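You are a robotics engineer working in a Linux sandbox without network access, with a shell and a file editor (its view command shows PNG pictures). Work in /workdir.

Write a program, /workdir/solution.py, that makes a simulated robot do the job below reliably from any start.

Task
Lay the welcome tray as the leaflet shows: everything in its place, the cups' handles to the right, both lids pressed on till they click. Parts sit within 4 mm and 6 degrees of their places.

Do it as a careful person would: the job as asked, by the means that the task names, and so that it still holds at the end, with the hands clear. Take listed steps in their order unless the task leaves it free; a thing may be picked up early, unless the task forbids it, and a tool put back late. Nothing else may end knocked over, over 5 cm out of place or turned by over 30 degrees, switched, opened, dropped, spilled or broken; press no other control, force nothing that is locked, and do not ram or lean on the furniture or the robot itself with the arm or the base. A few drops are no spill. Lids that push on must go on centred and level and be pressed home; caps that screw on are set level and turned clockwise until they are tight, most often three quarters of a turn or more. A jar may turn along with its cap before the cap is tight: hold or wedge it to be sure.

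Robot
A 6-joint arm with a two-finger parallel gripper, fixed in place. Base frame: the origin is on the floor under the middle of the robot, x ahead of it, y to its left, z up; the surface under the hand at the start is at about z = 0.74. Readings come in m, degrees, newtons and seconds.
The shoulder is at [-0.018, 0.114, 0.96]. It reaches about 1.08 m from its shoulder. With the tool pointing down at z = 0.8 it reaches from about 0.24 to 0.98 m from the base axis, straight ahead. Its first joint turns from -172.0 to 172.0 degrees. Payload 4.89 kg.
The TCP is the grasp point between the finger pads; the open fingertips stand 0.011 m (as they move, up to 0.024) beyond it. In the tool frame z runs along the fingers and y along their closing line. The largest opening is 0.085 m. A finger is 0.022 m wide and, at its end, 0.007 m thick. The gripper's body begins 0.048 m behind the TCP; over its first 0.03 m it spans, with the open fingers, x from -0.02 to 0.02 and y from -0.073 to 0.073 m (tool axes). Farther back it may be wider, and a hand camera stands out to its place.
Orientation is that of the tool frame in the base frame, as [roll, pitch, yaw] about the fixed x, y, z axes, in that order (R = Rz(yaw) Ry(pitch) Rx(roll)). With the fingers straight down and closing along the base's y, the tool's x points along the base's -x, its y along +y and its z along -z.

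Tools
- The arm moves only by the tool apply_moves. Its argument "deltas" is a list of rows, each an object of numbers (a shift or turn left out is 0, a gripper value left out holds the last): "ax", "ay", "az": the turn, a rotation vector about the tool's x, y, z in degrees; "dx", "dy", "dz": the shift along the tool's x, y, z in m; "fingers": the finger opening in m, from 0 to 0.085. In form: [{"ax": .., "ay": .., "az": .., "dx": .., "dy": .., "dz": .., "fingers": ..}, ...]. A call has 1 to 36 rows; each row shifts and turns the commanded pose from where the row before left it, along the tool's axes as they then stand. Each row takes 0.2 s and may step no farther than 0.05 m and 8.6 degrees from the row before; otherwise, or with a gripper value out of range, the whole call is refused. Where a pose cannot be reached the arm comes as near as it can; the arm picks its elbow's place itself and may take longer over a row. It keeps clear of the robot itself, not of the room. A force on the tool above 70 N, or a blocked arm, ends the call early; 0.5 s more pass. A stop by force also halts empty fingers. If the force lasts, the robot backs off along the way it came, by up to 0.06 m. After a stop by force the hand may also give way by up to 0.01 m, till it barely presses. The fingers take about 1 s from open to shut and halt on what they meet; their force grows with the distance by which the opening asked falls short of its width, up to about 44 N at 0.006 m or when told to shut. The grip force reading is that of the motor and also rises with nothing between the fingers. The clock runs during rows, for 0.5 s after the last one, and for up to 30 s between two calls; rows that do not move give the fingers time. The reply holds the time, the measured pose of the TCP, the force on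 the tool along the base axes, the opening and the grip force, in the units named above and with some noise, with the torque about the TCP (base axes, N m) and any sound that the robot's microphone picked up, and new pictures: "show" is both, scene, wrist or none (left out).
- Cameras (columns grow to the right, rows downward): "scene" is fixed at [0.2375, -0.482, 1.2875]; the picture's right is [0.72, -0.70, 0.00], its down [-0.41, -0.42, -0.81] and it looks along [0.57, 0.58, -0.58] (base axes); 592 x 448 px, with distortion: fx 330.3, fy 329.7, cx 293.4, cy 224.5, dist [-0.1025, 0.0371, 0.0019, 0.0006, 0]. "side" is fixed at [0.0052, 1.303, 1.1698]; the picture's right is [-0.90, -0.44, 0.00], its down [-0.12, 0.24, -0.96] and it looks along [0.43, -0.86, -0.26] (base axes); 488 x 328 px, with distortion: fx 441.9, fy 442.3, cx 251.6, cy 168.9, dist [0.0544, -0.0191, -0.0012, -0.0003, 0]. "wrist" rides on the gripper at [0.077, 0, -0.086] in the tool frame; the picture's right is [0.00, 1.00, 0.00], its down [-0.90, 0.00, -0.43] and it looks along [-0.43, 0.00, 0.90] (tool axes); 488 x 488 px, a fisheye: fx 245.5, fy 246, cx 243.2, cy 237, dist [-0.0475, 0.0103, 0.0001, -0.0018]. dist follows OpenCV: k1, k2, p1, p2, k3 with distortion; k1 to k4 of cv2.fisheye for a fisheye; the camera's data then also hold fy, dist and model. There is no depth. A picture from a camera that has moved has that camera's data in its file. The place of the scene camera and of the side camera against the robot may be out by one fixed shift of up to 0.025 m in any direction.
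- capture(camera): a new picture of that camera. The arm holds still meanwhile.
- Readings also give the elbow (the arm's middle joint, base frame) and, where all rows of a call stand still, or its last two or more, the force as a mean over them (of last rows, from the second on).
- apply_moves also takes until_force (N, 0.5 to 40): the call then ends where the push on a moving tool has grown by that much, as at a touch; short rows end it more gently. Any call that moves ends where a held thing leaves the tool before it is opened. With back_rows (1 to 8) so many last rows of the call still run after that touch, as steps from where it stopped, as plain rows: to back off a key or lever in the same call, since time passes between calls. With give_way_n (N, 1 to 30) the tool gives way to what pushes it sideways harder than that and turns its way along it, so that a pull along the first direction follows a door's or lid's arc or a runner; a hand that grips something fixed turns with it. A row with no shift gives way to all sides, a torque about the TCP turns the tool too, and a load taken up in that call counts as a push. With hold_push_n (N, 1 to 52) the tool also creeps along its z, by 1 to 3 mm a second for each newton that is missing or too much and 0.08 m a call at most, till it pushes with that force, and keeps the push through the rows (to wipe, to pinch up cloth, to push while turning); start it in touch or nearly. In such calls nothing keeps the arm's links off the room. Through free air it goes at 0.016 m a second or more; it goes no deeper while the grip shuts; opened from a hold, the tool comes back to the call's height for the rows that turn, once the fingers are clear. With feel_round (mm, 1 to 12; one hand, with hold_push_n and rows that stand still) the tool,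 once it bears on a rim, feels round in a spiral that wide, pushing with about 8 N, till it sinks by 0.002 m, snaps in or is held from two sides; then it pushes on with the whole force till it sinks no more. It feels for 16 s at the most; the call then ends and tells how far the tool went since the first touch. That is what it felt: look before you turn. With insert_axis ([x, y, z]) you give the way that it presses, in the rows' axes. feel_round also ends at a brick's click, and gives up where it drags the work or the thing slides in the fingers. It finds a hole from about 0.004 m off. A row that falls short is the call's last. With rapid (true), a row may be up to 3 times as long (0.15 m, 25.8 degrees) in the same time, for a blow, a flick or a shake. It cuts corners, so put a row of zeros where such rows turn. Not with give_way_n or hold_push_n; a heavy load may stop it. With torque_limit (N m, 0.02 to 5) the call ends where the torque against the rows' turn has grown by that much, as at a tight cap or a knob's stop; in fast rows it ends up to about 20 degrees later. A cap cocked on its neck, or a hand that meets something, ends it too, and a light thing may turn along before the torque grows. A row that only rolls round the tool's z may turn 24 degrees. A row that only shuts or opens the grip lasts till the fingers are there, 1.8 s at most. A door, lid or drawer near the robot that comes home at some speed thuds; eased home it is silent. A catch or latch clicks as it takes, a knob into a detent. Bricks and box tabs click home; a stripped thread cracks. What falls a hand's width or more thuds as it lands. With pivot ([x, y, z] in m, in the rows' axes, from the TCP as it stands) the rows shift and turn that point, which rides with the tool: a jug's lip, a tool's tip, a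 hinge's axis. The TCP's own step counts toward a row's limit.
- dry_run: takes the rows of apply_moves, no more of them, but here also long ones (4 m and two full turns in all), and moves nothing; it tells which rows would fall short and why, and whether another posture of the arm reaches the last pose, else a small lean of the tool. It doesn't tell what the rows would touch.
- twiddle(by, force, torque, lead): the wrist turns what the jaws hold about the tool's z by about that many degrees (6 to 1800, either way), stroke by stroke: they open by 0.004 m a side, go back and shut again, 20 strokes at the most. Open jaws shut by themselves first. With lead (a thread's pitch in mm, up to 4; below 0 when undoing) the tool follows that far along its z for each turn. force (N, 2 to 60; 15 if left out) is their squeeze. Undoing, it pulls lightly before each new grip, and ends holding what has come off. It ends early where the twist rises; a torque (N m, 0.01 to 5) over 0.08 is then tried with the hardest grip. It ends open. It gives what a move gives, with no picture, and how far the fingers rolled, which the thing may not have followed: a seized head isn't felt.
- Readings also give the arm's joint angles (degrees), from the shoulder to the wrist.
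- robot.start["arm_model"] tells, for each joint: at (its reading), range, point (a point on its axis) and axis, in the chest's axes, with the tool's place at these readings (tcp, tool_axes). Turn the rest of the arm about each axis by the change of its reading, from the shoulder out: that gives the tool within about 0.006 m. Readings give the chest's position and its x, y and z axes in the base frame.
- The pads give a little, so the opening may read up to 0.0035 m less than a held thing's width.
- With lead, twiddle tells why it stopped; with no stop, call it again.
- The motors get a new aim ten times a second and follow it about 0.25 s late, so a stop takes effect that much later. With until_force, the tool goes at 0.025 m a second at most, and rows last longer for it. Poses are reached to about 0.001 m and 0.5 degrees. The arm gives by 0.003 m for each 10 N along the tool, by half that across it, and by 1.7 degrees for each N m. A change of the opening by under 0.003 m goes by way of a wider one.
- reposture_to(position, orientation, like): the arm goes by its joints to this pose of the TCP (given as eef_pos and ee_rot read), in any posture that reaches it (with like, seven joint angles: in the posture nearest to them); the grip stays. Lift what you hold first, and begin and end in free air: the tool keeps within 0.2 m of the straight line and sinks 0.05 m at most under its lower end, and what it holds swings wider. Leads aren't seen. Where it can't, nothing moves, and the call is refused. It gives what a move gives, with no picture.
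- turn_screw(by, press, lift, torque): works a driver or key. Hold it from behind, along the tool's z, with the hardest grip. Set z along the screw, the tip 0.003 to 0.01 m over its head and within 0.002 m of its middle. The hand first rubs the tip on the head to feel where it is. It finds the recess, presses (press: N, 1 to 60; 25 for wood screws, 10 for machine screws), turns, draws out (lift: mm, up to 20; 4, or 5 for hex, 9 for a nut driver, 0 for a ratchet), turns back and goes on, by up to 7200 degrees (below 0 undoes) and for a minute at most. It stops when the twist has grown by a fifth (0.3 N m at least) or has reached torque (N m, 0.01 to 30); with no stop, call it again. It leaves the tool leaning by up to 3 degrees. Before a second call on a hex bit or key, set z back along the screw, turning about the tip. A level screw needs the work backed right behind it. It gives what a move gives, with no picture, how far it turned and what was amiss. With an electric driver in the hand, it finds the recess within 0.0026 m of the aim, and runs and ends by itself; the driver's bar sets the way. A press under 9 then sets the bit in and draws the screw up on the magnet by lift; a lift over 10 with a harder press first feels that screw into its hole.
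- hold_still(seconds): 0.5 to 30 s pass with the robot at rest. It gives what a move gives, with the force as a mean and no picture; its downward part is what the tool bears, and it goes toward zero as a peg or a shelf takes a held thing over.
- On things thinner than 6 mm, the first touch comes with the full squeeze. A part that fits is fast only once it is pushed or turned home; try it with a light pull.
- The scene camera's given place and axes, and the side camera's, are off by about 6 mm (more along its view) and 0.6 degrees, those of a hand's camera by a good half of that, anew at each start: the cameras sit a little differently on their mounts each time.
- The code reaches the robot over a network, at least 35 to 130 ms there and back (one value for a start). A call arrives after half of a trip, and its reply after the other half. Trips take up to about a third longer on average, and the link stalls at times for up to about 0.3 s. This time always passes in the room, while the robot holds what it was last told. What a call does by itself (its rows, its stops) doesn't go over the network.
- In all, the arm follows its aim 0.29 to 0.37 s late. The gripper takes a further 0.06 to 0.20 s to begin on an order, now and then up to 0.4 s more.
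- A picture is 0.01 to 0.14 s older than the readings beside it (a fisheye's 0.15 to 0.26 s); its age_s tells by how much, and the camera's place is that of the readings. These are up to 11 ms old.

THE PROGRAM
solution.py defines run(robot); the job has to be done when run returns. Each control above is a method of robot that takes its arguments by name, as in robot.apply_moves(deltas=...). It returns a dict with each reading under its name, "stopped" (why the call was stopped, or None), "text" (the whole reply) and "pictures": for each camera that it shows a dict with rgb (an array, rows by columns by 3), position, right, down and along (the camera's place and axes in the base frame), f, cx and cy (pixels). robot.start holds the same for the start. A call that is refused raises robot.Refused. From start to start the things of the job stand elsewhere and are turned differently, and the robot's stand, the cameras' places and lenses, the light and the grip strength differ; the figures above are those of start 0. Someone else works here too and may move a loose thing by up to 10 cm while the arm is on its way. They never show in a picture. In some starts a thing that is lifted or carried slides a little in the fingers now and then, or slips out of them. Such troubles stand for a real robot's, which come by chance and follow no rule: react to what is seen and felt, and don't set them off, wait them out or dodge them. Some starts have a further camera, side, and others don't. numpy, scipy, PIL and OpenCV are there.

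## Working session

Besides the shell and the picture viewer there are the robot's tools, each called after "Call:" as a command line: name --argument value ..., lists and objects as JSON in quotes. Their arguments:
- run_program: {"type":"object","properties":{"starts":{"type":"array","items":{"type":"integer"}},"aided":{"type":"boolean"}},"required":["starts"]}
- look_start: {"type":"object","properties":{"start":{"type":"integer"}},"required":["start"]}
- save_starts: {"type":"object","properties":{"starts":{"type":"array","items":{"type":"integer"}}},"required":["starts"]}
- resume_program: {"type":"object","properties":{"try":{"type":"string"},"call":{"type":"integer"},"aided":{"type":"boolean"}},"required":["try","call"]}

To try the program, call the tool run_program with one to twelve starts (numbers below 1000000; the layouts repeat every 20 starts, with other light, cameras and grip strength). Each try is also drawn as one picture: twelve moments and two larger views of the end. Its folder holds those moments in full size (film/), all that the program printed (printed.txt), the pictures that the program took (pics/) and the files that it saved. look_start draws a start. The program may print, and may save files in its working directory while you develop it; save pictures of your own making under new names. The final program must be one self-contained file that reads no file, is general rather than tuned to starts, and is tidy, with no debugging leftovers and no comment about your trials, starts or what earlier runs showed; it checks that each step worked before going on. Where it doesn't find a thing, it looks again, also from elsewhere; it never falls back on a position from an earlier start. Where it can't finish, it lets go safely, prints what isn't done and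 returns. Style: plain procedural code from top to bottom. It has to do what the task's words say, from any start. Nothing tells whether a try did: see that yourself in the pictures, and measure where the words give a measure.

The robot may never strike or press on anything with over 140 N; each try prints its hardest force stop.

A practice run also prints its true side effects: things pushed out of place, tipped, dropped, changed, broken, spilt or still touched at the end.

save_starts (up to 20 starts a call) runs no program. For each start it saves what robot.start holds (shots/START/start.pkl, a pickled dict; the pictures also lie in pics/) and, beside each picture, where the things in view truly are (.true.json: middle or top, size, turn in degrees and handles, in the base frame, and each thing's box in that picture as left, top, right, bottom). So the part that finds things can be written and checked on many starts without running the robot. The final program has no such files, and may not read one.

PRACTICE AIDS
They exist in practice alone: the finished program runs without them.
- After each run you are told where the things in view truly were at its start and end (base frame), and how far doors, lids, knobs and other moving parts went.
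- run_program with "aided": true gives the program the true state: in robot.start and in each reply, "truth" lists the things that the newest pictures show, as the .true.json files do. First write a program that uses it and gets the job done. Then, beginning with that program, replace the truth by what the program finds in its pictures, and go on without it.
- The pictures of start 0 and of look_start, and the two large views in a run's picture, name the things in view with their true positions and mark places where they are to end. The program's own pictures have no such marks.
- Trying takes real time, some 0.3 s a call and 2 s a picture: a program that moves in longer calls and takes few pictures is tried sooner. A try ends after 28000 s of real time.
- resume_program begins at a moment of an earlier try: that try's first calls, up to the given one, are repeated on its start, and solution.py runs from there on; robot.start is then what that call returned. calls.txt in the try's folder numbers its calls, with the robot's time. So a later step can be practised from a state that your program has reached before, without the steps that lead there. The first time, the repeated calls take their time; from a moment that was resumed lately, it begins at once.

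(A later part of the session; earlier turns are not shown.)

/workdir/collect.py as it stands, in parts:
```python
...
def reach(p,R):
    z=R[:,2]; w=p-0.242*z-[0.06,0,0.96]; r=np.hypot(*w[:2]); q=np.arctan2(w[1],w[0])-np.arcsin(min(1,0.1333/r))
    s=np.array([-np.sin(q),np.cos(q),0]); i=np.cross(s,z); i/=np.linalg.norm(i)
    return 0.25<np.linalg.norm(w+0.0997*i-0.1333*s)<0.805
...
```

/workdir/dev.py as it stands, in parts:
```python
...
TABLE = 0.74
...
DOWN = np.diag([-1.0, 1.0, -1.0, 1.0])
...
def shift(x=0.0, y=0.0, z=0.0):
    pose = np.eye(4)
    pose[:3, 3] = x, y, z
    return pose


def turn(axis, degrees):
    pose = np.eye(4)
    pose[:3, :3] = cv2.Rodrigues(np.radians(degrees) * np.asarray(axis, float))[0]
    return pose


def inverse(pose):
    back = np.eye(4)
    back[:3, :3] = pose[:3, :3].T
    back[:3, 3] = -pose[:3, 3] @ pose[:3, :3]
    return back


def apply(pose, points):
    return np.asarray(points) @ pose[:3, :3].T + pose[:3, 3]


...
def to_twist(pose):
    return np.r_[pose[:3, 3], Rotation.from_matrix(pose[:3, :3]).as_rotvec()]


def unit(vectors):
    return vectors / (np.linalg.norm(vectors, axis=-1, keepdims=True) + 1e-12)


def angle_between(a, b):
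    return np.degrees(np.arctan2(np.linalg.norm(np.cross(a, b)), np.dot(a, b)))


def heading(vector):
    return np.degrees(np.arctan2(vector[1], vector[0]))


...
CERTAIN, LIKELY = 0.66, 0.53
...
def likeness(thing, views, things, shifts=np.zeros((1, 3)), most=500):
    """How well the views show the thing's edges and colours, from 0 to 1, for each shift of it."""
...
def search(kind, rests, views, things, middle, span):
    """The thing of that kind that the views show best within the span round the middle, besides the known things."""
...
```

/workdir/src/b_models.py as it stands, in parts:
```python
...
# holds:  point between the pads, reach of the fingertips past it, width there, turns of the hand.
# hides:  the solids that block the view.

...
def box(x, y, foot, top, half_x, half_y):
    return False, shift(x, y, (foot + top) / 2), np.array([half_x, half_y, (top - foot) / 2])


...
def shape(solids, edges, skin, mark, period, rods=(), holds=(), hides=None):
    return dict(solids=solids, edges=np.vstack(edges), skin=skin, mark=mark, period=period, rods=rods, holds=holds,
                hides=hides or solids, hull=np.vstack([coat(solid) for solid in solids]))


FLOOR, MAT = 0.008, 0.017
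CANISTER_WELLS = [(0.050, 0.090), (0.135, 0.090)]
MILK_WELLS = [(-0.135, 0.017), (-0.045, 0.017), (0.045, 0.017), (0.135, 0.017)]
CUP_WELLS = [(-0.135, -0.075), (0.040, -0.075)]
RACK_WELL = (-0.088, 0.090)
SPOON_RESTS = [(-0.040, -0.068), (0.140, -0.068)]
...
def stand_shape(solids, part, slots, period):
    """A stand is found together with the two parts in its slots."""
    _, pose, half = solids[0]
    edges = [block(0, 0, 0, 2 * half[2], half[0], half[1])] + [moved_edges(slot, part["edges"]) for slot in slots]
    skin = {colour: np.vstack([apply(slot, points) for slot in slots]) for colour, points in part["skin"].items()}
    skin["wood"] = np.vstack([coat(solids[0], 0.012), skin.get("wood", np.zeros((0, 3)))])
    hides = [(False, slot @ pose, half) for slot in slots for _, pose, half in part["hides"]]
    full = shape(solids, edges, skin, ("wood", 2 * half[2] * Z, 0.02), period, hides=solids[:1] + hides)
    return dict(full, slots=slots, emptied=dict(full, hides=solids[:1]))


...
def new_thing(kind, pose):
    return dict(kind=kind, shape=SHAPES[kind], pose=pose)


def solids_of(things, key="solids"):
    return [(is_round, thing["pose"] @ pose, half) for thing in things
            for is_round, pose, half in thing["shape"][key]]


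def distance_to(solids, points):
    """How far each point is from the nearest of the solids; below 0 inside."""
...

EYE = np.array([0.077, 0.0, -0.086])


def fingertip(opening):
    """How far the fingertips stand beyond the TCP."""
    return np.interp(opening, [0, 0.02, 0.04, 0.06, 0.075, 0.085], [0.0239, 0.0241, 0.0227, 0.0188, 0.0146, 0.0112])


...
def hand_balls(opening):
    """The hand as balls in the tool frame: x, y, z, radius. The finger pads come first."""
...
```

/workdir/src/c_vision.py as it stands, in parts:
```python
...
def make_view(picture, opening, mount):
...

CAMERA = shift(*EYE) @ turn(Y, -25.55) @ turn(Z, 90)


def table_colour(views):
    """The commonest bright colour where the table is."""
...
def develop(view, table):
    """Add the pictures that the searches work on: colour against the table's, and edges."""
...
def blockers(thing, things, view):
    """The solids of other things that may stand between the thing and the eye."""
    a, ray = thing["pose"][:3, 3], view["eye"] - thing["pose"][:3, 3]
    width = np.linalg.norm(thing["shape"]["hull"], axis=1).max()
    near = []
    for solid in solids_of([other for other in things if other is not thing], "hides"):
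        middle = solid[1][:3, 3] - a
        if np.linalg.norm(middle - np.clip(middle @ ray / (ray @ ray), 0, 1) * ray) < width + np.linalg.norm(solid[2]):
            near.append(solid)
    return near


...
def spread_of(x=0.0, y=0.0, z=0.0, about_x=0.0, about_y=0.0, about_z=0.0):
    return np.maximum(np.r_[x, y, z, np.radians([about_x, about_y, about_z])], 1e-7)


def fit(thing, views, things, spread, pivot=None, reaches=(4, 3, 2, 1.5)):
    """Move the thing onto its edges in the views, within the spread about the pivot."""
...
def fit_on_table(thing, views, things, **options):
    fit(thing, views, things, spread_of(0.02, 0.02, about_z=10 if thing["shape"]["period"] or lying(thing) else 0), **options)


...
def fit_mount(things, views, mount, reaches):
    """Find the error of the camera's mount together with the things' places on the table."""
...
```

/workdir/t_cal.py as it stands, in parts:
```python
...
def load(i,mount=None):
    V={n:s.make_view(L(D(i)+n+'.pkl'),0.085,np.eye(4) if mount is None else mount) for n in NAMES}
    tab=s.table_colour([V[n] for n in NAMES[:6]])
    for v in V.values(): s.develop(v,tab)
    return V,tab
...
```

```bash
cd /workdir
cat > build.sh <<'E'
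#!/bin/sh
cd /workdir; cat src/*.py > ${1:-solution.py}; [ -n "$2" ] && cat dbg.py >> ${1:-solution.py}; python3 -m py_compile ${1:-solution.py}
E
python3 - <<'E'
p='/workdir/src/b_models.py'
t=open(p).read()
t=t.replace('''    full = shape(solids, edges, skin, ("wood", 2 * half[2] * Z, 0.02), period, hides=solids[:1] + hides)
    return dict(full, slots=slots, emptied=dict(full, hides=solids[:1]))''','''    return dict(shape(solids, edges, skin, ("wood", 2 * half[2] * Z, 0.02), period, hides=solids[:1] + hides), slots=slots)''')
t=t.replace("# hides:  the solids that block the view.","# hides:  the solids that hide its own edges.")
open(p,'w').write(t)
p='/workdir/src/c_vision.py'
t=open(p).read()
t=t.replace('''solids_of([other for other in things if other is not thing], "hides")''','''solids_of([other for other in things if other is not thing])''')
t=t.replace('''CAMERA = shift(*EYE) @ turn(Y, -25.55) @ turn(Z, 90)


''','')
open(p,'w').write(t)
p='/workdir/src/b_models.py'
t=open(p).read()
t=t.replace('''EYE = np.array([0.077, 0.0, -0.086])
''','''CAMERA = shift(0.077, 0, -0.086) @ turn(Y, -25.55) @ turn(Z, 90)
''')
t=t.rstrip()+'\n\n\n'
open(p,'w').write(t)
E
cat > src/e_arm.py <<'E'
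# ---------------------------------------------------------------- the arm

SHOULDER = np.array([0.06, 0.0, 0.96])
WIDE = 0.085


class Setback(Exception):
    """A step did not go as it should."""


def raised(pose, height):
    return shift(z=height) @ pose


def wrist_of(position, axis):
    """The wrist's centre, and the sideways and inward directions of the arm there."""
    centre = position - 0.242 * axis
    out = centre - SHOULDER
    swing = np.arctan2(out[1], out[0]) - np.arcsin(min(1.0, 0.1333 / np.hypot(out[0], out[1])))
    side = np.array([-np.sin(swing), np.cos(swing), 0.0])
    return centre, side, unit(np.cross(side, axis))


def roll_of(pose):
    """The angle of the last joint."""
    inward = wrist_of(pose[:3, 3], pose[:3, 2])[2]
    return np.degrees(np.arctan2(-inward @ pose[:3, 1], inward @ pose[:3, 0]))


def reachable(pose, slack=0.0):
    centre, side, inward = wrist_of(pose[:3, 3], pose[:3, 2])
    stretch = np.linalg.norm(centre + 0.0997 * inward - 0.1333 * side - SHOULDER)
    return (0.16 - slack < stretch < 0.797 + slack and np.hypot(*(centre - SHOULDER)[:2]) > 0.21 - slack
            and abs(roll_of(pose)) < 160 + 1000 * slack)


def pose_between(a, b, share):
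    """A pose on the straight way from a to b, on which the last joint keeps within its range."""
    position, axis = a[:3, 3] + share * (b - a)[:3, 3], unit(a[:3, 2] + share * (b - a)[:3, 2])
    inward = wrist_of(position, axis)[2]
    pose = shift(*position)
    pose[:3, :3] = np.c_[inward, np.cross(axis, inward), axis]
    return pose @ turn(Z, (1 - share) * roll_of(a) + share * roll_of(b))


def poses_along(stops, pace):
    """Poses through the stops, at most the pace apart and turned by at most 8 degrees from one to the next."""
    poses = [stops[0]]
    for a, b in zip(stops, stops[1:]):
        count, excess = 0, 2.0
        while excess > 1:
            count = max(count + 1, int(count * excess))
            leg = [a] + [pose_between(a, b, (k + 1) / count) for k in range(count)]
            steps = np.array([to_twist(inverse(p) @ q) for p, q in zip(leg, leg[1:])])
            excess = max(np.linalg.norm(steps[:, :3], axis=1).max() / pace, np.linalg.norm(steps[:, 3:], axis=1).max() / 0.14)
        poses += leg[1:]
    return poses


def take_reading(job, reply):
    job["reading"] = reply
    job["tool"] = shift(*reply["eef_pos"])
    job["tool"][:3, :3] = Rotation.from_euler("xyz", reply["ee_rot"], degrees=True).as_matrix()
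    if job["held"]:
        job["held"]["pose"] = job["tool"] @ job["in hand"]


def send(job, rows, **options):
    """Run the rows; True if they ran to their end."""
    for first in range(0, len(rows), 36):
        take_reading(job, job["robot"].apply_moves(deltas=rows[first:first + 36], **options))
        if job["reading"]["stopped"]:
            return False
    return True


def move(job, stops, pace=0.04, **options):
    """Take the tool through the stops; True if nothing stopped it."""
    poses = poses_along([job["tool"]] + stops, pace)
    steps = [to_twist(inverse(a) @ b) for a, b in zip(poses, poses[1:])]
    rows = [dict(zip(("dx", "dy", "dz", "ax", "ay", "az"), np.r_[step[:3], np.degrees(step[3:])].tolist())) for step in steps]
    return send(job, rows, **options)


def set_fingers(job, opening):
    send(job, [{"fingers": float(np.clip(opening, 0, WIDE))}, {"dz": 0.0}])


def look(job):
    """A picture from the hand at rest."""
    send(job, [{"dz": 0.0}] * 2, show="wrist")
    view = make_view(job["reading"]["pictures"]["wrist"], job["reading"]["opening"], job["mount"])
    return view if job["table"] is None else develop(view, job["table"])


# ---------------------------------------------------------------- keeping clear

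def obstacles(job, but=()):
    """The solids of the table, of the wall behind the leaflet and of the things."""
    things = [thing for thing in job["things"] if not any(thing is other for other in but)]
    walls = [box(thing["pose"][0, 3] + 0.68, 0, 0, 2, 0.5, 2) for thing in things if thing["kind"] == "leaflet"]
    return solids_of(things) + walls + [box(0, 0, 0, TABLE, 2, 2)]


def clearance(poses, balls, solids):
    """The smallest gap between the solids and the wrist or the balls, which ride with the tool, at the poses."""
    centres, radii = [], []
    for pose in poses:
        centre, side, inward = wrist_of(pose[:3, 3], pose[:3, 2])
        centres += [apply(pose, balls[:, :3]), centre + 0.0997 * inward - np.outer([0, 0.07, 0.14], side)]
        radii += [balls[:, 3], np.full(3, 0.06)]
    centres, radii = np.vstack(centres), np.concatenate(radii)
    low, high = (centres - radii[:, None]).min(0), (centres + radii[:, None]).max(0)
    near = [solid for solid in solids
            if np.linalg.norm(solid[1][:3, 3] - np.clip(solid[1][:3, 3], low, high)) < np.linalg.norm(solid[2]) + 0.03]
    return (distance_to(near, centres) - radii).min()


def travel(job, goal):
    """Go up, across and down to the goal by the lowest way that keeps clear of everything."""
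    start, held = job["tool"], job["held"]
    balls = hand_balls(job["reading"]["opening"])
    if held:
        hull = apply(job["in hand"], held["shape"]["hull"])
        balls = np.vstack([balls, np.c_[hull, np.zeros(len(hull))]])
    solids = obstacles(job, [held])
    lowest = max(start[2, 3], goal[2, 3], 0 if held else TABLE + 0.13)
    ways = [(rise + 0.3 * inward, rise, inward) for rise in np.arange(0, 0.32, 0.015) for inward in (0, 0.1, 0.2, 0.3)]
    for _, rise, inward in sorted(ways):
        ends = [raised(pose, lowest + rise - pose[2, 3]) for pose in (start, goal)]
        detour = [shift(-inward) @ pose_between(*ends, 0.5)] if inward else []
        across = poses_along(ends[:1] + detour + ends[1:], 0.02)
        if all(reachable(pose, 0.008) for pose in across) and clearance(across, balls, solids) > 0.012:
            for stops in (ends[:1], detour + ends[1:], [goal]):
                if np.abs(stops[-1] - job["tool"]).max() > 0.004 and not move(job, stops, 0.025 if held else 0.04):
                    raise Setback(job["reading"]["stopped"])
            if np.linalg.norm((job["tool"] - goal)[:3, 3]) > 0.006:
                raise Setback("the arm fell short")
            return
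    raise Setback("no clear way")


def look_at(job, spot, height, yaw=0.0):
    """A picture of the spot on the table from that height, as steeply as the arm's reach and the room allow."""
    for lean in range(0, 50, 8):
        for facing in (yaw, heading(np.array(spot[:2]) - SHOULDER[:2])):
            eye = shift(*spot[:2], TABLE + height) @ turn(Z, facing) @ shift(-height * np.tan(np.radians(5 + lean)))
            pose = eye @ DOWN @ turn(Y, -lean) @ shift(*-CAMERA[:3, 3])
            if reachable(pose) and clearance([pose], hand_balls(WIDE), obstacles(job)) > 0.02:
                travel(job, pose)
                return [look(job)]
    return []


E
cat > src/f_survey.py <<'E'
# ---------------------------------------------------------------- taking stock

ON_TABLE = [shift(z=TABLE)]
STOCK = (["red pack", "green pack", "yellow pack", "cup", "cup", "coffee canister", "sugar canister"] + 4 * ["milk"]
         + ["rack", "lid", "lid", "divider stand", "spoon stand"])


def find_tray(job):
    """Look along the table till the tray shows; gives the pictures taken."""
    views = []
    for row in ([(0.5, 0.4), (0.5, 0.0), (0.5, -0.4)], [(0.55, -0.75), (0.55, -0.2), (0.55, 0.2), (0.55, 0.75)]):
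        for spot in row if job["tool"][1, 3] > 0 else row[::-1]:
            views += look_at(job, spot, 0.39)
        job["table"] = table_colour(views)
        views = [develop(view, job["table"]) for view in views]
        tray = search("tray", ON_TABLE, views, [], (0.6, 0.0), 0.8)
        if tray["likeness"] > 0.45:
            job["things"].append(tray)
            job["tray"] = tray
            return views
    raise Setback("the tray was not found")


def take_stock(job):
    """Find the tray, the camera's true mount and all the things."""
    views = find_tray(job)
    middle, things = job["tray"]["pose"][:2, 3].copy(), job["things"]
    for offset, height, yaw in (((0, 0.1), 0.3, -90), ((-0.04, 0), 0.22, 0), ((0, -0.1), 0.3, 90), ((0.05, 0), 0.39, 0)):
        views += look_at(job, middle + offset, height, yaw)
    job["mount"] = fit_mount(things, views, job["mount"], (7, 5, 3, 2, 1.5))
    leaflet = search("leaflet", ON_TABLE, views, things, middle + (0.33, 0), 0.25)
    if leaflet["likeness"] > 0.4:
        things.append(leaflet)
    missing = list(STOCK)
    for tour in ([(-0.08, -0.4), (0.18, -0.4), (0.18, 0.42), (-0.08, 0.42)],
                 [(-0.15, 0.55), (0.05, 0.3), (0.3, 0.5), (-0.15, 0), (0.3, -0.5), (0.05, -0.3), (-0.15, -0.55)]):
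        for offset in tour if missing else []:
            views += look_at(job, middle + offset, 0.33 if leaflet["likeness"] > 0.4 else 0.39)
        for kind in list(missing):
            thing = search(kind, ON_TABLE, views, things, middle, 0.7)
            if thing["likeness"] > LIKELY:
                things.append(thing)
                missing.remove(kind)
    job["mount"] = fit_mount(things, views, job["mount"], (3, 2, 1.5))
    for stand in list(things):
        things += [new_thing(stand["kind"].split()[0], stand["pose"] @ slot) for slot in stand["shape"].get("slots", [])]


E
cat > src/g_handle.py <<'E'
# ---------------------------------------------------------------- choosing a grasp

def twins(thing, pose):
    """The poses that are as good as the given one, as the thing looks the same in them."""
    return [pose @ turn(Z, angle) for angle in range(0, 360, thing["shape"]["period"] or 15)]


def grasp_room(tool, width, opening, solids, own):
    """The room that the hand has on its way down to the tool pose and while it shuts; -1 if out of reach."""
    if not all(reachable(raised(tool, height)) for height in (0, 0.1)):
        return -1.0
    way_down = [raised(tool, height) for height in (0, 0.012, 0.03, 0.06, 0.1)]
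    return min(clearance(way_down, hand_balls(opening), solids + own), clearance([tool], hand_balls(width), solids))


def plan_grasp(job, thing, goals):
    """The best hold that suits both where the thing is and one of the goals."""
    solids, own = obstacles(job, [thing]), solids_of([thing])
    best = dict(cost=np.inf)
    for lean in sorted(range(-40, 41, 8), key=abs):
        for rank, (point, bite, width, spins) in enumerate(thing["shape"]["holds"]):
            base_cost = abs(lean) / 8 + 0.3 * rank
            if base_cost >= best["cost"]:
                continue
            at_goal = {}
            for spin in spins:
                grasp = shift(*point) @ turn(Z, spin) @ DOWN @ turn(Y, lean) @ shift(z=bite - fingertip(width))
                tool = thing["pose"] @ grasp
                room, opening = max((grasp_room(tool, width, width + gap, solids, own), width + gap) for gap in (0.009, 0.016))
                for goal in goals if room > 0.001 else []:
                    key = tuple(np.round((goal @ grasp).ravel(), 4))
                    if key not in at_goal:
                        at_goal[key] = grasp_room(goal @ grasp, width, width + 0.008, solids, [])
                    rolls = np.array([roll_of(tool), roll_of(goal @ grasp)]) / 180
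                    cost = base_cost + rolls @ rolls + sum(max(0, 0.005 - gap) / 0.002 for gap in (room, at_goal[key]))
                    if at_goal[key] > 0.001 and cost < best["cost"]:
                        best = dict(cost=cost, grasp=grasp, goal=goal, width=width, opening=opening)
    return best if "grasp" in best else None


# ---------------------------------------------------------------- picking and placing

def fit_in_hand(job, view):
    """Find how the held thing sits between the pads; gives its likeness."""
    thing, things = job["held"], job["things"]
    pads = job["tool"] @ shift(z=fingertip(job["reading"]["opening"]) - 0.01)
    fit(thing, [view], things, spread_of(0.003, 0.0005, 0.003, 1, 6, 2), pads, (8, 6, 4, 3, 2))
    job["in hand"] = inverse(job["tool"]) @ thing["pose"]
    return likeness(thing, [view], things)[0]


def locate(job, thing, view):
    """Fit the thing to the view; True if it is there."""
    before = thing["pose"]
    fit_on_table(thing, [view], job["things"], reaches=(8, 6, 4, 3, 2))
    thing["likeness"] = likeness(thing, [view], job["things"])[0]
    if thing["likeness"] < LIKELY:
        thing["pose"] = before
    return thing["likeness"] >= LIKELY


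def find_again(job, thing):
    others = [other for other in job["things"] if other is not thing]
    spot, views = thing["pose"][:2, 3], []
    for offset in ((0, 0), (-0.08, 0.08), (0.08, -0.08)):
        views += look_at(job, spot + offset, 0.28)
        found = search(thing["kind"], [shift(z=thing["pose"][2, 3]), *ON_TABLE], views, others, spot, 0.2)
        if found["likeness"] > LIKELY:
            thing["pose"] = found["pose"]
            return
    raise Setback("it was not found")


def pick(job, thing, goals):
    """Take the thing so that it can go to one of the goals; gives the plan."""
    plan = plan_grasp(job, thing, goals)
    if plan is None:
        raise Setback("no room to take hold of it")
    tool = thing["pose"] @ plan["grasp"]
    travel(job, raised(tool, max(0.06, TABLE + 0.125 - tool[2, 3])))
    set_fingers(job, plan["opening"])
    if not locate(job, thing, look(job)):
        find_again(job, thing)
        raise Setback("it has been moved")
    tool = thing["pose"] @ plan["grasp"]
    if not all(move(job, [raised(tool, height)], 0.01, until_force=5) for height in (0.045, 0.006, 0)):
        raise Setback("the hand touched something")
    set_fingers(job, plan["width"] - (0.004 if thing["kind"] == "milk" or "pack" in thing["kind"] else 0.008))
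    if not -0.0045 < job["reading"]["opening"] - plan["width"] < 0.003:
        raise Setback("the fingers missed it")
    view = look(job)
    locate(job, thing, view)
    job["held"], job["in hand"] = thing, inverse(job["tool"]) @ thing["pose"]
    fit_in_hand(job, view)
    return plan


def let_go(job):
    job["held"] = None
    set_fingers(job, job["reading"]["opening"] + 0.01)
    move(job, [raised(job["tool"], max(0.06, TABLE + 0.14 - job["tool"][2, 3]))], 0.02)


def place(job, plan, base, depth):
    """Carry the held thing over its goal on the base, and lower it by the depth of the fit."""
    thing, on_base = job["held"], inverse(base["pose"]) @ plan["goal"]
    travel(job, raised(plan["goal"] @ inverse(job["in hand"]), depth + 0.016))
    view = look(job)
    fit_in_hand(job, view)
    fit(base, [view], job["things"], spread_of(0.002, 0.002, about_z=0.5), reaches=(6, 4, 3, 2))
    seat = base["pose"] @ on_base @ inverse(job["in hand"])
    for height in (0.01, 0.006, 0.003):
        move(job, [raised(seat, depth + height)], 0.004)
    move(job, [raised(seat, -0.004)], 0.004, until_force=5)
    if job["tool"][2, 3] - seat[2, 3] > 0.004 or thing["kind"] == "lid":
        send(job, [{"dz": 0.0}] * 30, hold_push_n=30 if thing["kind"] == "lid" else 8, feel_round=3,
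             insert_axis=(-job["tool"][2, :3]).tolist())
    thing["pose"] = base["pose"] @ on_base
    let_go(job)
    locate(job, thing, look(job))


E
cat > src/h_run.py <<'E'
# ---------------------------------------------------------------- the job

# The leaflet's steps: the part, the thing that it goes on, its place there, and how deep it sinks in.
STEPS = ([("rack", "tray", shift(*RACK_WELL, FLOOR), 0.009)]
         + [("divider", "rack", shift(x, 0, 0.004), 0.032) for x in (-0.025, 0.025)]
         + [(colour + " pack", "rack", shift(x, 0, 0.004), 0.054)
            for colour, x in (("red", -0.05), ("green", 0), ("yellow", 0.05))]
         + [(kind + " canister", "tray", shift(*well, FLOOR), 0.009) for kind, well in zip(("coffee", "sugar"), CANISTER_WELLS)]
         + [("lid", kind + " canister", shift(z=0.052), 0.008) for kind in ("coffee", "sugar")]
         + [("milk", "tray", shift(*well, FLOOR), 0.009) for well in MILK_WELLS]
         + [("cup", "tray", shift(*well, FLOOR), 0.009) for well in CUP_WELLS]
         + [("spoon", "tray", shift(*rest, 0.0215), 0.005) for rest in SPOON_RESTS])


def do_step(job, kind, base_kind, place_on_base, depth):
    base = next(thing for thing in job["things"] if thing["kind"] == base_kind)
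    thing = next(thing for thing in job["things"] if thing["kind"] == kind and not thing.get("placed"))
    plan = pick(job, thing, twins(thing, base["pose"] @ place_on_base))
    place(job, plan, base, depth)
    thing["placed"] = True
    goal = base["pose"] @ place_on_base
    thing["pose"] = min(twins(thing, thing["pose"]), key=lambda pose: np.abs(pose - goal).sum())


def run(robot):
    job = dict(robot=robot, things=[], held=None, mount=np.eye(4), table=None)
    take_reading(job, robot.start)
    take_stock(job)
    for step in STEPS:
        for attempt in range(3):
            try:
                do_step(job, *step)
                break
            except Setback as setback:
                print(step[0], setback)
                if job["held"]:
                    return
                let_go(job)
E
cat > dbg.py <<'E'


# ================================================================ development only
import pickle as _pk, time as _tm
_N = dict(look=0, call=0)
def _mm(v): return np.round(np.asarray(v) * 1000, 1).tolist()
def _tw(a, b):
    t = to_twist(inverse(a) @ b); return '%s %s' % (_mm(t[:3]), np.round(np.degrees(t[3:]), 1).tolist())
def _wrap(name, after, before=lambda *a, **k: None):
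    f = globals()[name]
    def g(*a, **k):
        b = before(*a, **k); t0 = _tm.process_time(); r = f(*a, **k); _N['dt'] = _tm.process_time() - t0; after(r, b, *a, **k); return r
    globals()[name] = g
def _send(r, b, job, rows, **o):
    _N['call'] += (len(rows) + 35) // 36; x = job['reading']
    snd = [l for l in x['text'].split('\n') if any(w in l.lower() for w in ('sound', 'click', 'thud', 'heard', 'felt', 'feel'))]
    if (x['stopped'] or snd or 'hold_push_n' in o or 'fingers' in rows[0] and x['grasp_force'] > 3):
        print('    #%d t%.0f' % (_N['call'], x['clock']), {k: v for k, v in o.items() if k != 'insert_axis'}, rows[0] if 'fingers' in rows[0] else '', x['eef_pos'], 'F', x['wrist_force'], 'op', x['opening'], x['grasp_force'], '|', (x['stopped'] or '')[:150], snd)
    if 'hold_push_n' in o and _N.get('full', 0) < 0: _N['full'] = _N.get('full', 0) + 1; print(x['text'])
_wrap('send', _send)
def _look(v, b, job):
    _N['look'] += 1
    _pk.dump(dict(pic=job['reading']['pictures']['wrist'], opening=job['reading']['opening'], mount=job['mount'], table=job['table'], tool=job['tool'], call=_N['call'],
                  things=[(t['kind'], t['pose']) for t in job['things']], held=[i for i, t in enumerate(job['things']) if t is job['held']]), open('L%03d.pkl' % _N['look'], 'wb'))
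_wrap('look', _look)
_wrap('take_stock', lambda r, b, job: print('stock #%d' % _N['call'], ' '.join('%s%.0f' % (t['kind'][:2], 100 * t.get('likeness', 0)) for t in job['things']), _tw(np.eye(4), job['mount'])))
_wrap('locate', lambda r, b, job, t, v, *a, **k: print('  L%d locate' % _N['look'], t['kind'], '%.2f' % t['likeness'], _tw(b, t['pose'])), lambda job, t, v, *a, **k: t['pose'])
_wrap('fit_in_hand', lambda r, b, job, v, *a: print('  L%d in hand %.2f' % (_N['look'], r), _tw(b, job['held']['pose'])), lambda job, v, *a: job['held']['pose'])
def _plan(r, b, job, t, goals, *a):
    if r: print('  plan cost %.1f lean %.0f rolls %.0f %.0f at' % (r['cost'], angle_between((t['pose'] @ r['grasp'])[:3, 2], -Z), roll_of(t['pose'] @ r['grasp']), roll_of(r['goal'] @ r['grasp'])), _mm(r['grasp'][:3, 3]), 'open %.3f' % r['opening'], '%.1fs' % _N['dt'])
_wrap('plan_grasp', _plan)
_wrap('do_step', lambda *a, **k: None, lambda job, *a: print('STEP', a[0] if isinstance(a[0], (str, int)) else a[0][0], '#%d t%.0f' % (_N['call'], job['reading']['clock'])))
_wrap('let_go', lambda *a, **k: None, lambda job, *a: job['held'] and print('  release: foot', _mm(apply(inverse(job['tray']['pose']), (job['tool'] @ job['in hand'])[:3, 3])), 'F', job['reading']['wrist_force']))
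E
./build.sh dev.py; ./build.sh solution.py dbg
cat > t_plan.py <<'E'
import dev as s, numpy as np, pickle, time, sys
for i in eval(sys.argv[1]):
    T=[s.new_thing(k,P) for k,P in pickle.load(open(f'v/det{i}.pkl','rb'))]
    for st in list(T): T+=[s.new_thing(st['kind'].split()[0],st['pose']@x) for x in st['shape'].get('slots',[])]
    job=dict(things=T); out=[]; t0=time.time()
    for kind,bk,pl,d,*_ in s.STEPS:
        base=next(t for t in T if t['kind']==bk); t=next(t for t in T if t['kind']==kind and not t.get('placed'))
        p=s.plan_grasp(job,t,s.twins(t,base['pose']@pl))
        out.append(kind[:2]+('NONE' if p is None else '%.1f'%p['cost']+('/%.0f'%l if (l:=s.angle_between(p['grasp'][:3,2],-s.Z))>1 else '')))
        t['placed']=True; t['pose']=base['pose']@pl
    print(i,' '.join(out),'%.0fs'%(time.time()-t0),flush=True)
E
export OMP_NUM_THREADS=1 OPENBLAS_NUM_THREADS=1; (python3 t_plan.py "range(10)" > v/o1.txt 2>&1 & python3 t_plan.py "range(10,20)" > v/o2.txt 2>&1; wait); cat v/o1.txt v/o2.txt
```

```text
0 ra1.8/8 di0.0 di0.0 re0.2 gr0.3 ye0.3 co0.0 su0.0 li0.9 li0.9 mi0.5 mi0.5 mi0.5 mi0.5 cu0.3 cu0.0 sp1.8 sp0.8 15s
1 ra0.3 di0.0 di0.0 re1.3/8 gr0.3 ye0.2 co0.0 su0.0 li0.9 li0.9 mi0.5 mi0.5 mi0.5 mi0.5 cu0.0 cu0.1 sp1.8 sp0.8 14s
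2 ra0.3 di0.0 di0.0 re1.2/8 gr0.2 ye0.3 co0.0 su0.0 li0.9 li0.9 mi0.5 mi0.5 mi0.5 mi0.5 cu0.1 cu0.0 sp1.8 sp0.7 13s
3 ra0.9 di0.0 di0.0 re0.2 gr0.1 ye0.1 co1.0/8 su0.0 li0.9 li0.9 mi0.5 mi0.5 mi0.5 mi0.5 cu3.0/24 cu3.6/24 sp1.9 sp0.9 13s
4 ra0.3 di0.0 di0.0 re3.3/24 gr0.3 ye4.3/32 co0.0 su0.0 li0.9 li0.9 mi0.5 mi0.5 mi0.5 mi0.5 cu1.1/8 cu0.3 sp1.7 sp0.7 14s
5 ra0.2 di0.0 di0.0 re0.2 gr5.3/40 ye0.2 co0.0 su0.0 li0.9 li0.9 mi2.0/8 mi0.5 mi0.5 miNONE cu1.0/8 cu0.0 sp1.7 sp0.7 17s
6 ra0.3 di0.0 di0.1 re4.3/32 gr0.2 ye0.3 co0.0 su0.0 li0.9 li0.9 mi0.5 mi2.0/8 mi0.5 mi0.5 cu0.5 cu0.1 sp1.8 sp0.7 15s
7 ra0.3 di0.1 di0.1 re2.2/16 gr1.2/8 ye2.3/16 co0.0 su0.0 li0.9 li0.9 mi0.5 mi0.5 mi0.5 mi0.5 cu0.4 cu0.0 sp1.7 sp0.7 13s
8 ra0.2 di0.0 di0.0 re0.2 gr0.2 ye1.3/8 co0.0 su0.0 li0.9 li0.9 mi0.6 mi0.5 mi0.5 mi0.5 cu0.1 cu0.1 sp1.8 sp0.8 13s
9 ra0.1 di0.2 di0.2 re3.0/24 gr0.0 ye0.0 co0.0 su0.0 li0.9 li0.9 mi0.5 mi0.5 mi0.5 mi0.5 cu0.0 cu0.4 sp2.0 sp1.0 15s
10 ra0.3 di0.0 di0.0 re3.3/24 gr0.2 ye5.3/40 co0.0 su0.0 li0.9 li0.9 mi0.5 mi0.5 mi0.5 mi0.5 cu0.0 cu0.5 sp1.8 sp0.7 15s
11 ra0.2 di0.0 di0.0 re0.2 gr0.2 ye0.2 co0.0 su0.0 li0.9 li0.9 mi0.5 mi0.5 mi0.5 mi0.5 cu0.0 cu0.1 sp1.8 sp0.8 13s
12 ra0.3 di0.0 di0.0 re0.2 gr0.2 ye2.3/16 co0.0 su0.0 li0.9 li0.9 mi0.5 mi0.5 mi0.5 mi0.5 cu0.5 cu0.1 sp1.8 sp0.7 13s
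13 ra0.4 di0.0 di0.0 re0.3 gr0.4 ye0.2 co0.0 su0.0 li0.9 li0.9 mi0.5 mi0.5 mi0.5 mi0.5 cu0.3 cu0.3 sp1.8 sp0.8 13s
14 ra0.2 di0.0 di0.1 re0.2 gr0.2 ye1.2/8 co0.0 su0.0 li0.9 li0.9 mi0.5 mi0.5 mi0.5 mi0.5 cu0.4 cu0.0 sp1.8 sp0.7 14s
15 ra0.4 di0.0 di0.1 re0.3 gr0.3 ye0.2 co0.0 su0.0 li0.9 li0.9 mi4.8/24 mi0.5 mi0.5 mi0.5 cu0.1 cu0.5 sp2.3 sp1.2 16s
16 ra0.4 di0.0 di0.0 re2.2/8 gr0.3 ye0.3 co0.0 su0.0 li0.9 li0.9 mi0.5 mi0.5 mi0.5 mi0.5 cu0.1 cu0.2 sp1.8 sp0.8 13s
17 ra0.3 di0.0 di0.0 re0.2 gr0.4 ye2.3/16 co0.0 su0.0 li0.9 li0.9 mi0.5 mi0.5 mi0.5 mi0.5 cu0.3 cu0.0 sp1.8 sp0.8 13s
18 ra0.3 di0.0 di0.0 re4.2/32 gr0.2 ye2.2/16 co0.0 su2.1/16 li0.9 li0.9 mi0.5 mi2.0/8 mi2.0/8 mi0.5 cu0.4 cu0.0 sp2.3 sp1.2 18s
19 ra0.3 di0.0 di0.0 re0.2 gr0.3 ye0.3 co0.0 su0.0 li0.9 li0.9 mi0.5 mi0.5 mi0.5 mi0.5 cu0.3 cu0.1 sp1.8 sp0.8 13s
```

Call:
run_program --starts '[0]'

```text
start 0: the program ran to its end; ended at 483 s after 142 calls; force stops 0; side effects: none; picture: runs/011_start0/film.png
truly, at the start (base frame, m): walnut tray middle [0.59, 0.099, 0.753], turned -87.0 degrees; tea rack middle [0.873, 0.454, 0.758], turned -145.0 degrees; divider middle [0.519, 0.509, 0.771], turned -90.0 degrees; divider middle [0.519, 0.461, 0.771], turned -90.0 degrees; red tea pack middle [0.514, 0.394, 0.776], turned -165.0 degrees; green tea pack middle [0.63, 0.399, 0.776], turned 171.0 degrees; yellow tea pack middle [0.461, 0.606, 0.776], turned -176.0 degrees; brown coffee canister middle [0.686, -0.397, 0.77], turned 34.0 degrees; white sugar canister middle [0.603, -0.275, 0.77], turned -20.0 degrees; teal cup middle [0.644, -0.197, 0.776], turned 2.0 degrees; wood-handled spoon middle [0.482, -0.248, 0.754], turned -90.0 degrees; teal cup middle [0.721, -0.292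, 0.776], turned -87.0 degrees; wood-handled spoon middle [0.482, -0.292, 0.754], turned -90.0 degrees; milk portion middle [0.41, 0.426, 0.754], turned -85.0 degrees; milk portion middle [0.398, 0.319, 0.754], turned 155.0 degrees; milk portion middle [0.389, 0.595, 0.754], turned 52.0 degrees
truly, at the end (base frame, m): walnut tray middle [0.59, 0.099, 0.753], turned -87.0 degrees; tea rack middle [0.873, 0.454, 0.758], turned -145.0 degrees; divider middle [0.519, 0.509, 0.771], turned -90.0 degrees; divider middle [0.519, 0.461, 0.771], turned -90.0 degrees; red tea pack middle [0.514, 0.394, 0.776], turned -165.0 degrees; green tea pack middle [0.63, 0.399, 0.776], turned 171.0 degrees; yellow tea pack middle [0.461, 0.606, 0.776], turned -176.0 degrees; brown coffee canister middle [0.686, -0.397, 0.77], turned 34.0 degrees; white sugar canister middle [0.603, -0.275, 0.77], turned -20.0 degrees; teal cup middle [0.644, -0.197, 0.776], turned 2.0 degrees; wood-handled spoon middle [0.482, -0.248, 0.754], turned -90.0 degrees; teal cup middle [0.721, -0.292, 0.776], turned -87.0 degrees; wood-handled spoon middle [0.482, -0.292, 0.754], turned -90.0 degrees; milk portion middle [0.41, 0.426, 0.754], turned -85.0 degrees; milk portion middle [0.398, 0.319, 0.754], turned 155.0 degrees; milk portion middle [0.389, 0.595, 0.754], turned 52.0 degrees

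  plan cost 0.5 lean 0 rolls 5 -7 at [0.0, 0.0, 35.9] open 0.053 0.9s
milk no clear way
STEP milk #98 t320
  plan cost 0.5 lean 0 rolls 5 -7 at [0.0, 0.0, 35.9] open 0.053 0.9s
milk no clear way
STEP milk #100 t326
  plan cost 0.5 lean 0 rolls 5 -1 at [0.0, 0.0, 35.9] open 0.053 1.1s
milk no clear way
STEP milk #102 t333
  plan cost 0.5 lean 0 rolls 5 -1 at [0.0, 0.0, 35.9] open 0.053 0.9s
milk no clear way
STEP milk #104 t339
  plan cost 0.5 lean 0 rolls 5 -1 at [0.0, 0.0, 35.9] open 0.053 0.9s
milk no clear way
STEP milk #106 t345
  plan cost 0.5 lean 0 rolls 5 4 at [0.0, 0.0, 35.9] open 0.053 1.2s
milk no clear way
STEP milk #108 t351
  plan cost 0.5 lean 0 rolls 5 4 at [0.0, 0.0, 35.9] open 0.053 0.7s
milk no clear way
STEP milk #110 t357
  plan cost 0.5 lean 0 rolls 5 4 at [0.0, 0.0, 35.9] open 0.053 0.8s
milk no clear way
STEP milk #112 t363
  plan cost 0.5 lean 0 rolls 5 -5 at [0.0, 0.0, 35.9] open 0.053 0.7s
milk no clear way
STEP milk #114 t368
  plan cost 0.5 lean 0 rolls 5 -5 at [0.0, 0.0, 35.9] open 0.053 1.0s
milk no clear way
STEP milk #116 t374
  plan cost 0.5 lean 0 rolls 5 -5 at [0.0, 0.0, 35.9] open 0.053 0.6s
milk no clear way
STEP cup #118 t379
  plan cost 0.3 lean 0 rolls -64 69 at [0.0, 0.0, 59.0] open 0.075 0.7s
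cup no clear way
STEP cup #120 t388
  plan cost 0.3 lean 0 rolls -64 69 at [0.0, 0.0, 59.0] open 0.075 0.6s
cup no clear way
STEP cup #122 t396
  plan cost 0.3 lean 0 rolls -64 69 at [0.0, 0.0, 59.0] open 0.075 0.7s
cup no clear way
STEP cup #124 t406
  plan cost 0.2 lean 0 rolls -49 63 at [0.0, 0.0, 59.0] open 0.075 1.0s
cup no clear way
STEP cup #126 t415
  plan cost 0.2 lean 0 rolls -49 63 at [0.0, 0.0, 59.0] open 0.075 0.8s
cup no clear way
STEP cup #128 t423
  plan cost 0.2 lean 0 rolls -49 63 at [0.0, 0.0, 59.0] open 0.075 0.7s
cup no clear way
STEP spoon #130 t432
  plan cost 0.4 lean 0 rolls -48 -2 at [0.0, -21.0, 24.0] open 0.028 0.1s
spoon no clear way
STEP spoon #132 t440
  plan cost 0.4 lean 0 rolls -48 -2 at [0.0, -21.0, 24.0] open 0.028 0.1s
spoon no clear way
STEP spoon #134 t449
  plan cost 0.4 lean 0 rolls -48 -2 at [0.0, -21.0, 24.0] open 0.028 0.1s
spoon no clear way
STEP spoon #136 t457
  plan cost 0.4 lean 0 rolls -48 -26 at [0.0, -21.0, 24.0] open 0.028 0.2s
spoon no clear way
STEP spoon #138 t466
  plan cost 0.4 lean 0 rolls -48 -26 at [0.0, -21.0, 24.0] open 0.028 0.1s
spoon no clear way
STEP spoon #140 t474
  plan cost 0.4 lean 0 rolls -48 -26 at [0.0, -21.0, 24.0] open 0.028 0.2s
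spoon no clear way
```

```bash
cd /workdir && head -20 runs/011_start0/printed.txt | cut -c1-260
```

```text
stock #34 tr83 le73 re83 gr84 ye83 cu74 cu79 co83 su82 mi84 mi81 mi73 mi78 ra78 li78 li77 di71 sp75 di0 di0 sp0 sp0 [-2.4, 1.1, 2.2] [-0.1, 0.1, 0.2]
STEP rack #34 t73
  plan cost 1.8 lean 8 rolls -15 -92 at [-16.6, 0.0, 41.1] open 0.074 0.0s
rack no clear way
STEP rack #36 t97
  plan cost 1.8 lean 8 rolls -15 -92 at [-16.6, 0.0, 41.1] open 0.074 0.1s
rack no clear way
STEP rack #38 t102
  plan cost 1.8 lean 8 rolls -15 -92 at [-16.6, 0.0, 41.1] open 0.074 0.0s
rack no clear way
STEP divider #40 t108
divider no room to take hold of it
STEP divider #42 t111
divider no room to take hold of it
STEP divider #44 t114
divider no room to take hold of it
STEP divider #46 t117
divider no room to take hold of it
STEP divider #48 t120
divider no room to take hold of it
```

```bash
cd /workdir && python3 - <<'E'
p='/workdir/src/e_arm.py'
t=open(p).read()
t=t.replace("lowest = max(start[2, 3], goal[2, 3], 0 if held else TABLE + 0.13)","lowest = max(min(start[2, 3], goal[2, 3]), 0 if held else TABLE + 0.12)")
t=t.replace("ends = [raised(pose, lowest + rise - pose[2, 3]) for pose in (start, goal)]","ends = [raised(pose, max(0, lowest + rise - pose[2, 3])) for pose in (start, goal)]")
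open(p,'w').write(t)
p='/workdir/src/h_run.py'
t=open(p).read()
t=t.replace('''                let_go(job)
''','''                let_go(job)
        else:
            return
''')
open(p,'w').write(t)
p='/workdir/src/g_handle.py'
t=open(p).read()
t=t.replace("max(0.06, TABLE + 0.14 - job","max(0.0, TABLE + 0.14 - job")
open(p,'w').write(t)
E
./build.sh solution.py dbg
```

```text
(no output)
```

Call:
resume_program --try "011_start0" --call 1

```text
start 0: the program ran to its end; ended at 550 s after 263 calls; force stops 0; side effects: none; picture: runs/012_start0/film.png
truly, at the start (base frame, m): walnut tray middle [0.59, 0.099, 0.753], turned -87.0 degrees; tea rack middle [0.873, 0.454, 0.758], turned -145.0 degrees; divider middle [0.519, 0.509, 0.771], turned -90.0 degrees; divider middle [0.519, 0.461, 0.771], turned -90.0 degrees; red tea pack middle [0.514, 0.394, 0.776], turned -165.0 degrees; green tea pack middle [0.63, 0.399, 0.776], turned 171.0 degrees; yellow tea pack middle [0.461, 0.606, 0.776], turned -176.0 degrees; brown coffee canister middle [0.686, -0.397, 0.77], turned 34.0 degrees; white sugar canister middle [0.603, -0.275, 0.77], turned -20.0 degrees; teal cup middle [0.644, -0.197, 0.776], turned 2.0 degrees; wood-handled spoon middle [0.482, -0.248, 0.754], turned -90.0 degrees; teal cup middle [0.721, -0.292, 0.776], turned -87.0 degrees; wood-handled spoon middle [0.482, -0.292, 0.754], turned -90.0 degrees; milk portion middle [0.41, 0.426, 0.754], turned -85.0 degrees; milk portion middle [0.398, 0.319, 0.754], turned 155.0 degrees; milk portion middle [0.389, 0.595, 0.754], turned 52.0 degrees
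truly, at the end (base frame, m): walnut tray middle [0.59, 0.099, 0.753], turned -87.0 degrees; tea rack middle [0.677, 0.191, 0.766], turned -87.0 degrees; divider middle [0.678, 0.166, 0.779], turned -87.0 degrees; divider middle [0.676, 0.216, 0.779], turned -86.0 degrees; red tea pack middle [0.675, 0.242, 0.788], turned -87.0 degrees; green tea pack middle [0.677, 0.19, 0.788], turned -87.0 degrees; yellow tea pack middle [0.68, 0.141, 0.788], turned 93.0 degrees; brown coffee canister middle [0.682, 0.053, 0.778], turned 71.0 degrees; white sugar canister middle [0.687, -0.032, 0.778], turned 27.0 degrees; teal cup middle [0.644, -0.197, 0.776], turned 2.0 degrees; wood-handled spoon middle [0.482, -0.248, 0.754], turned -90.0 degrees; teal cup middle [0.721, -0.292, 0.776], turned -87.0 degrees; wood-handled spoon middle [0.482, -0.292, 0.754], turned -90.0 degrees; milk portion middle [0.41, 0.426, 0.754], turned -85.0 degrees; milk portion middle [0.398, 0.319, 0.754], turned 155.0 degrees; milk portion middle [0.389, 0.595, 0.754], turned 52.0 degrees
ed; the commanded pose now lies on the row's line, as far along as the tool got []
  release: foot [134.9, 90.7, 8.5] F [0.8, -0.6, 0.8]
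  L47 locate sugar canister 0.80 [0.3, 0.1, 0.0] [-0.0, -0.0, 0.0]
STEP lid #197 t410
  plan cost 0.9 lean 0 rolls -6 5 at [0.0, 0.0, 40.1] open 0.032 2.0s
  L48 locate lid 0.83 [0.2, -0.5, 0.0] [0.0, 0.0, -0.0]
    #205 t426 {} {'fingers': 0.008} [0.5398, -0.1817, 0.7801] F [0.4, -1.0, 0.3] op 0.0158 30.7 |  []
  L49 locate lid 0.69 [0.0, 0.1, 0.0] [0.0, 0.0, 0.0]
  L49 in hand 0.65 [-1.0, 0.5, 1.4] [0.8, 1.5, 0.0]
  L50 in hand 0.74 [-0.3, 0.3, 0.3] [0.1, -0.1, -0.0]
    #214 t439 {'until_force': 5}  [0.6813, 0.0539, 0.8411] F [-0.3, 0.6, -1.1] op 0.0158 30.8 | stopped in row 4: the force on the tool changed by as much as was asked; the commanded pose now lies on the row's line, as far along as the tool got ['heard: snap']
    #215 t457 {'hold_push_n': 30, 'feel_round': 3}  [0.6795, 0.0543, 0.8397] F [1.6, -2.7, 6.5] op 0.0158 30.5 |  []
  release: foot [49.2, 88.2, 61.2] F [1.6, -2.7, 6.5]
  L51 locate lid 0.84 [0.0, 0.4, 0.0] [0.0, -0.0, -0.0]
STEP lid #218 t461
  plan cost 0.9 lean 0 rolls 3 -3 at [0.0, 0.0, 40.1] open 0.032 0.8s
  L52 locate lid 0.83 [-0.7, -0.2, 0.0] [0.0, 0.0, -0.0]
    #226 t476 {} {'fingers': 0.008} [0.3854, -0.113, 0.7802] F [0.1, 0.4, -0.1] op 0.0161 31.4 |  []
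  L53 locate lid 0.66 [0.1, 0.2, 0.0] [0.0, 0.0, 0.0]
  L53 in hand 0.65 [-0.6, 0.5, 1.1] [0.8, 0.8, 0.0]
  L54 in hand 0.68 [-0.1, 0.8, 0.8] [0.9, 0.4, -0.1]
    #235 t490 {'until_force': 5}  [0.6858, -0.0314, 0.8414] F [-0.4, 0.0, -1.3] op 0.0161 31.8 | stopped in row 4: the force on the tool changed by as much as was asked; the commanded pose now lies on the row's line, as far along as the tool got ['heard: snap']
    #236 t507 {'hold_push_n': 30, 'feel_round': 3}  [0.6868, -0.0323, 0.8404] F [-3.2, 2.2, 6.7] op 0.0156 31.9 |  []
  release: foot [135.6, 91.0, 62.1] F [-3.2, 2.2, 6.7]
  L55 locate lid 0.80 [0.6, -0.5, 0.0] [0.0, 0.0, -0.0]
STEP milk #239 t511
  plan cost 0.5 lean 0 rolls 5 -7 at [0.0, 0.0, 35.9] open 0.053 0.8s
  L56 locate milk 0.46 [0.0, 0.0, 0.0] [0.0, 0.0, 0.0]
milk it has been moved
STEP milk #247 t526
  plan cost 0.5 lean 0 rolls 5 -7 at [0.0, 0.0, 35.9] open 0.053 1.0s
  L58 locate milk 0.46 [0.0, 0.0, 0.0] [0.0, 0.0, 0.0]
milk it has been moved
STEP milk #255 t538
  plan cost 0.5 lean 0 rolls 5 -7 at [0.0, 0.0, 35.9] open 0.053 1.2s
  L60 locate milk 0.45 [0.0, 0.0, 0.0] [0.0, 0.0, 0.0]
milk it has been moved
```

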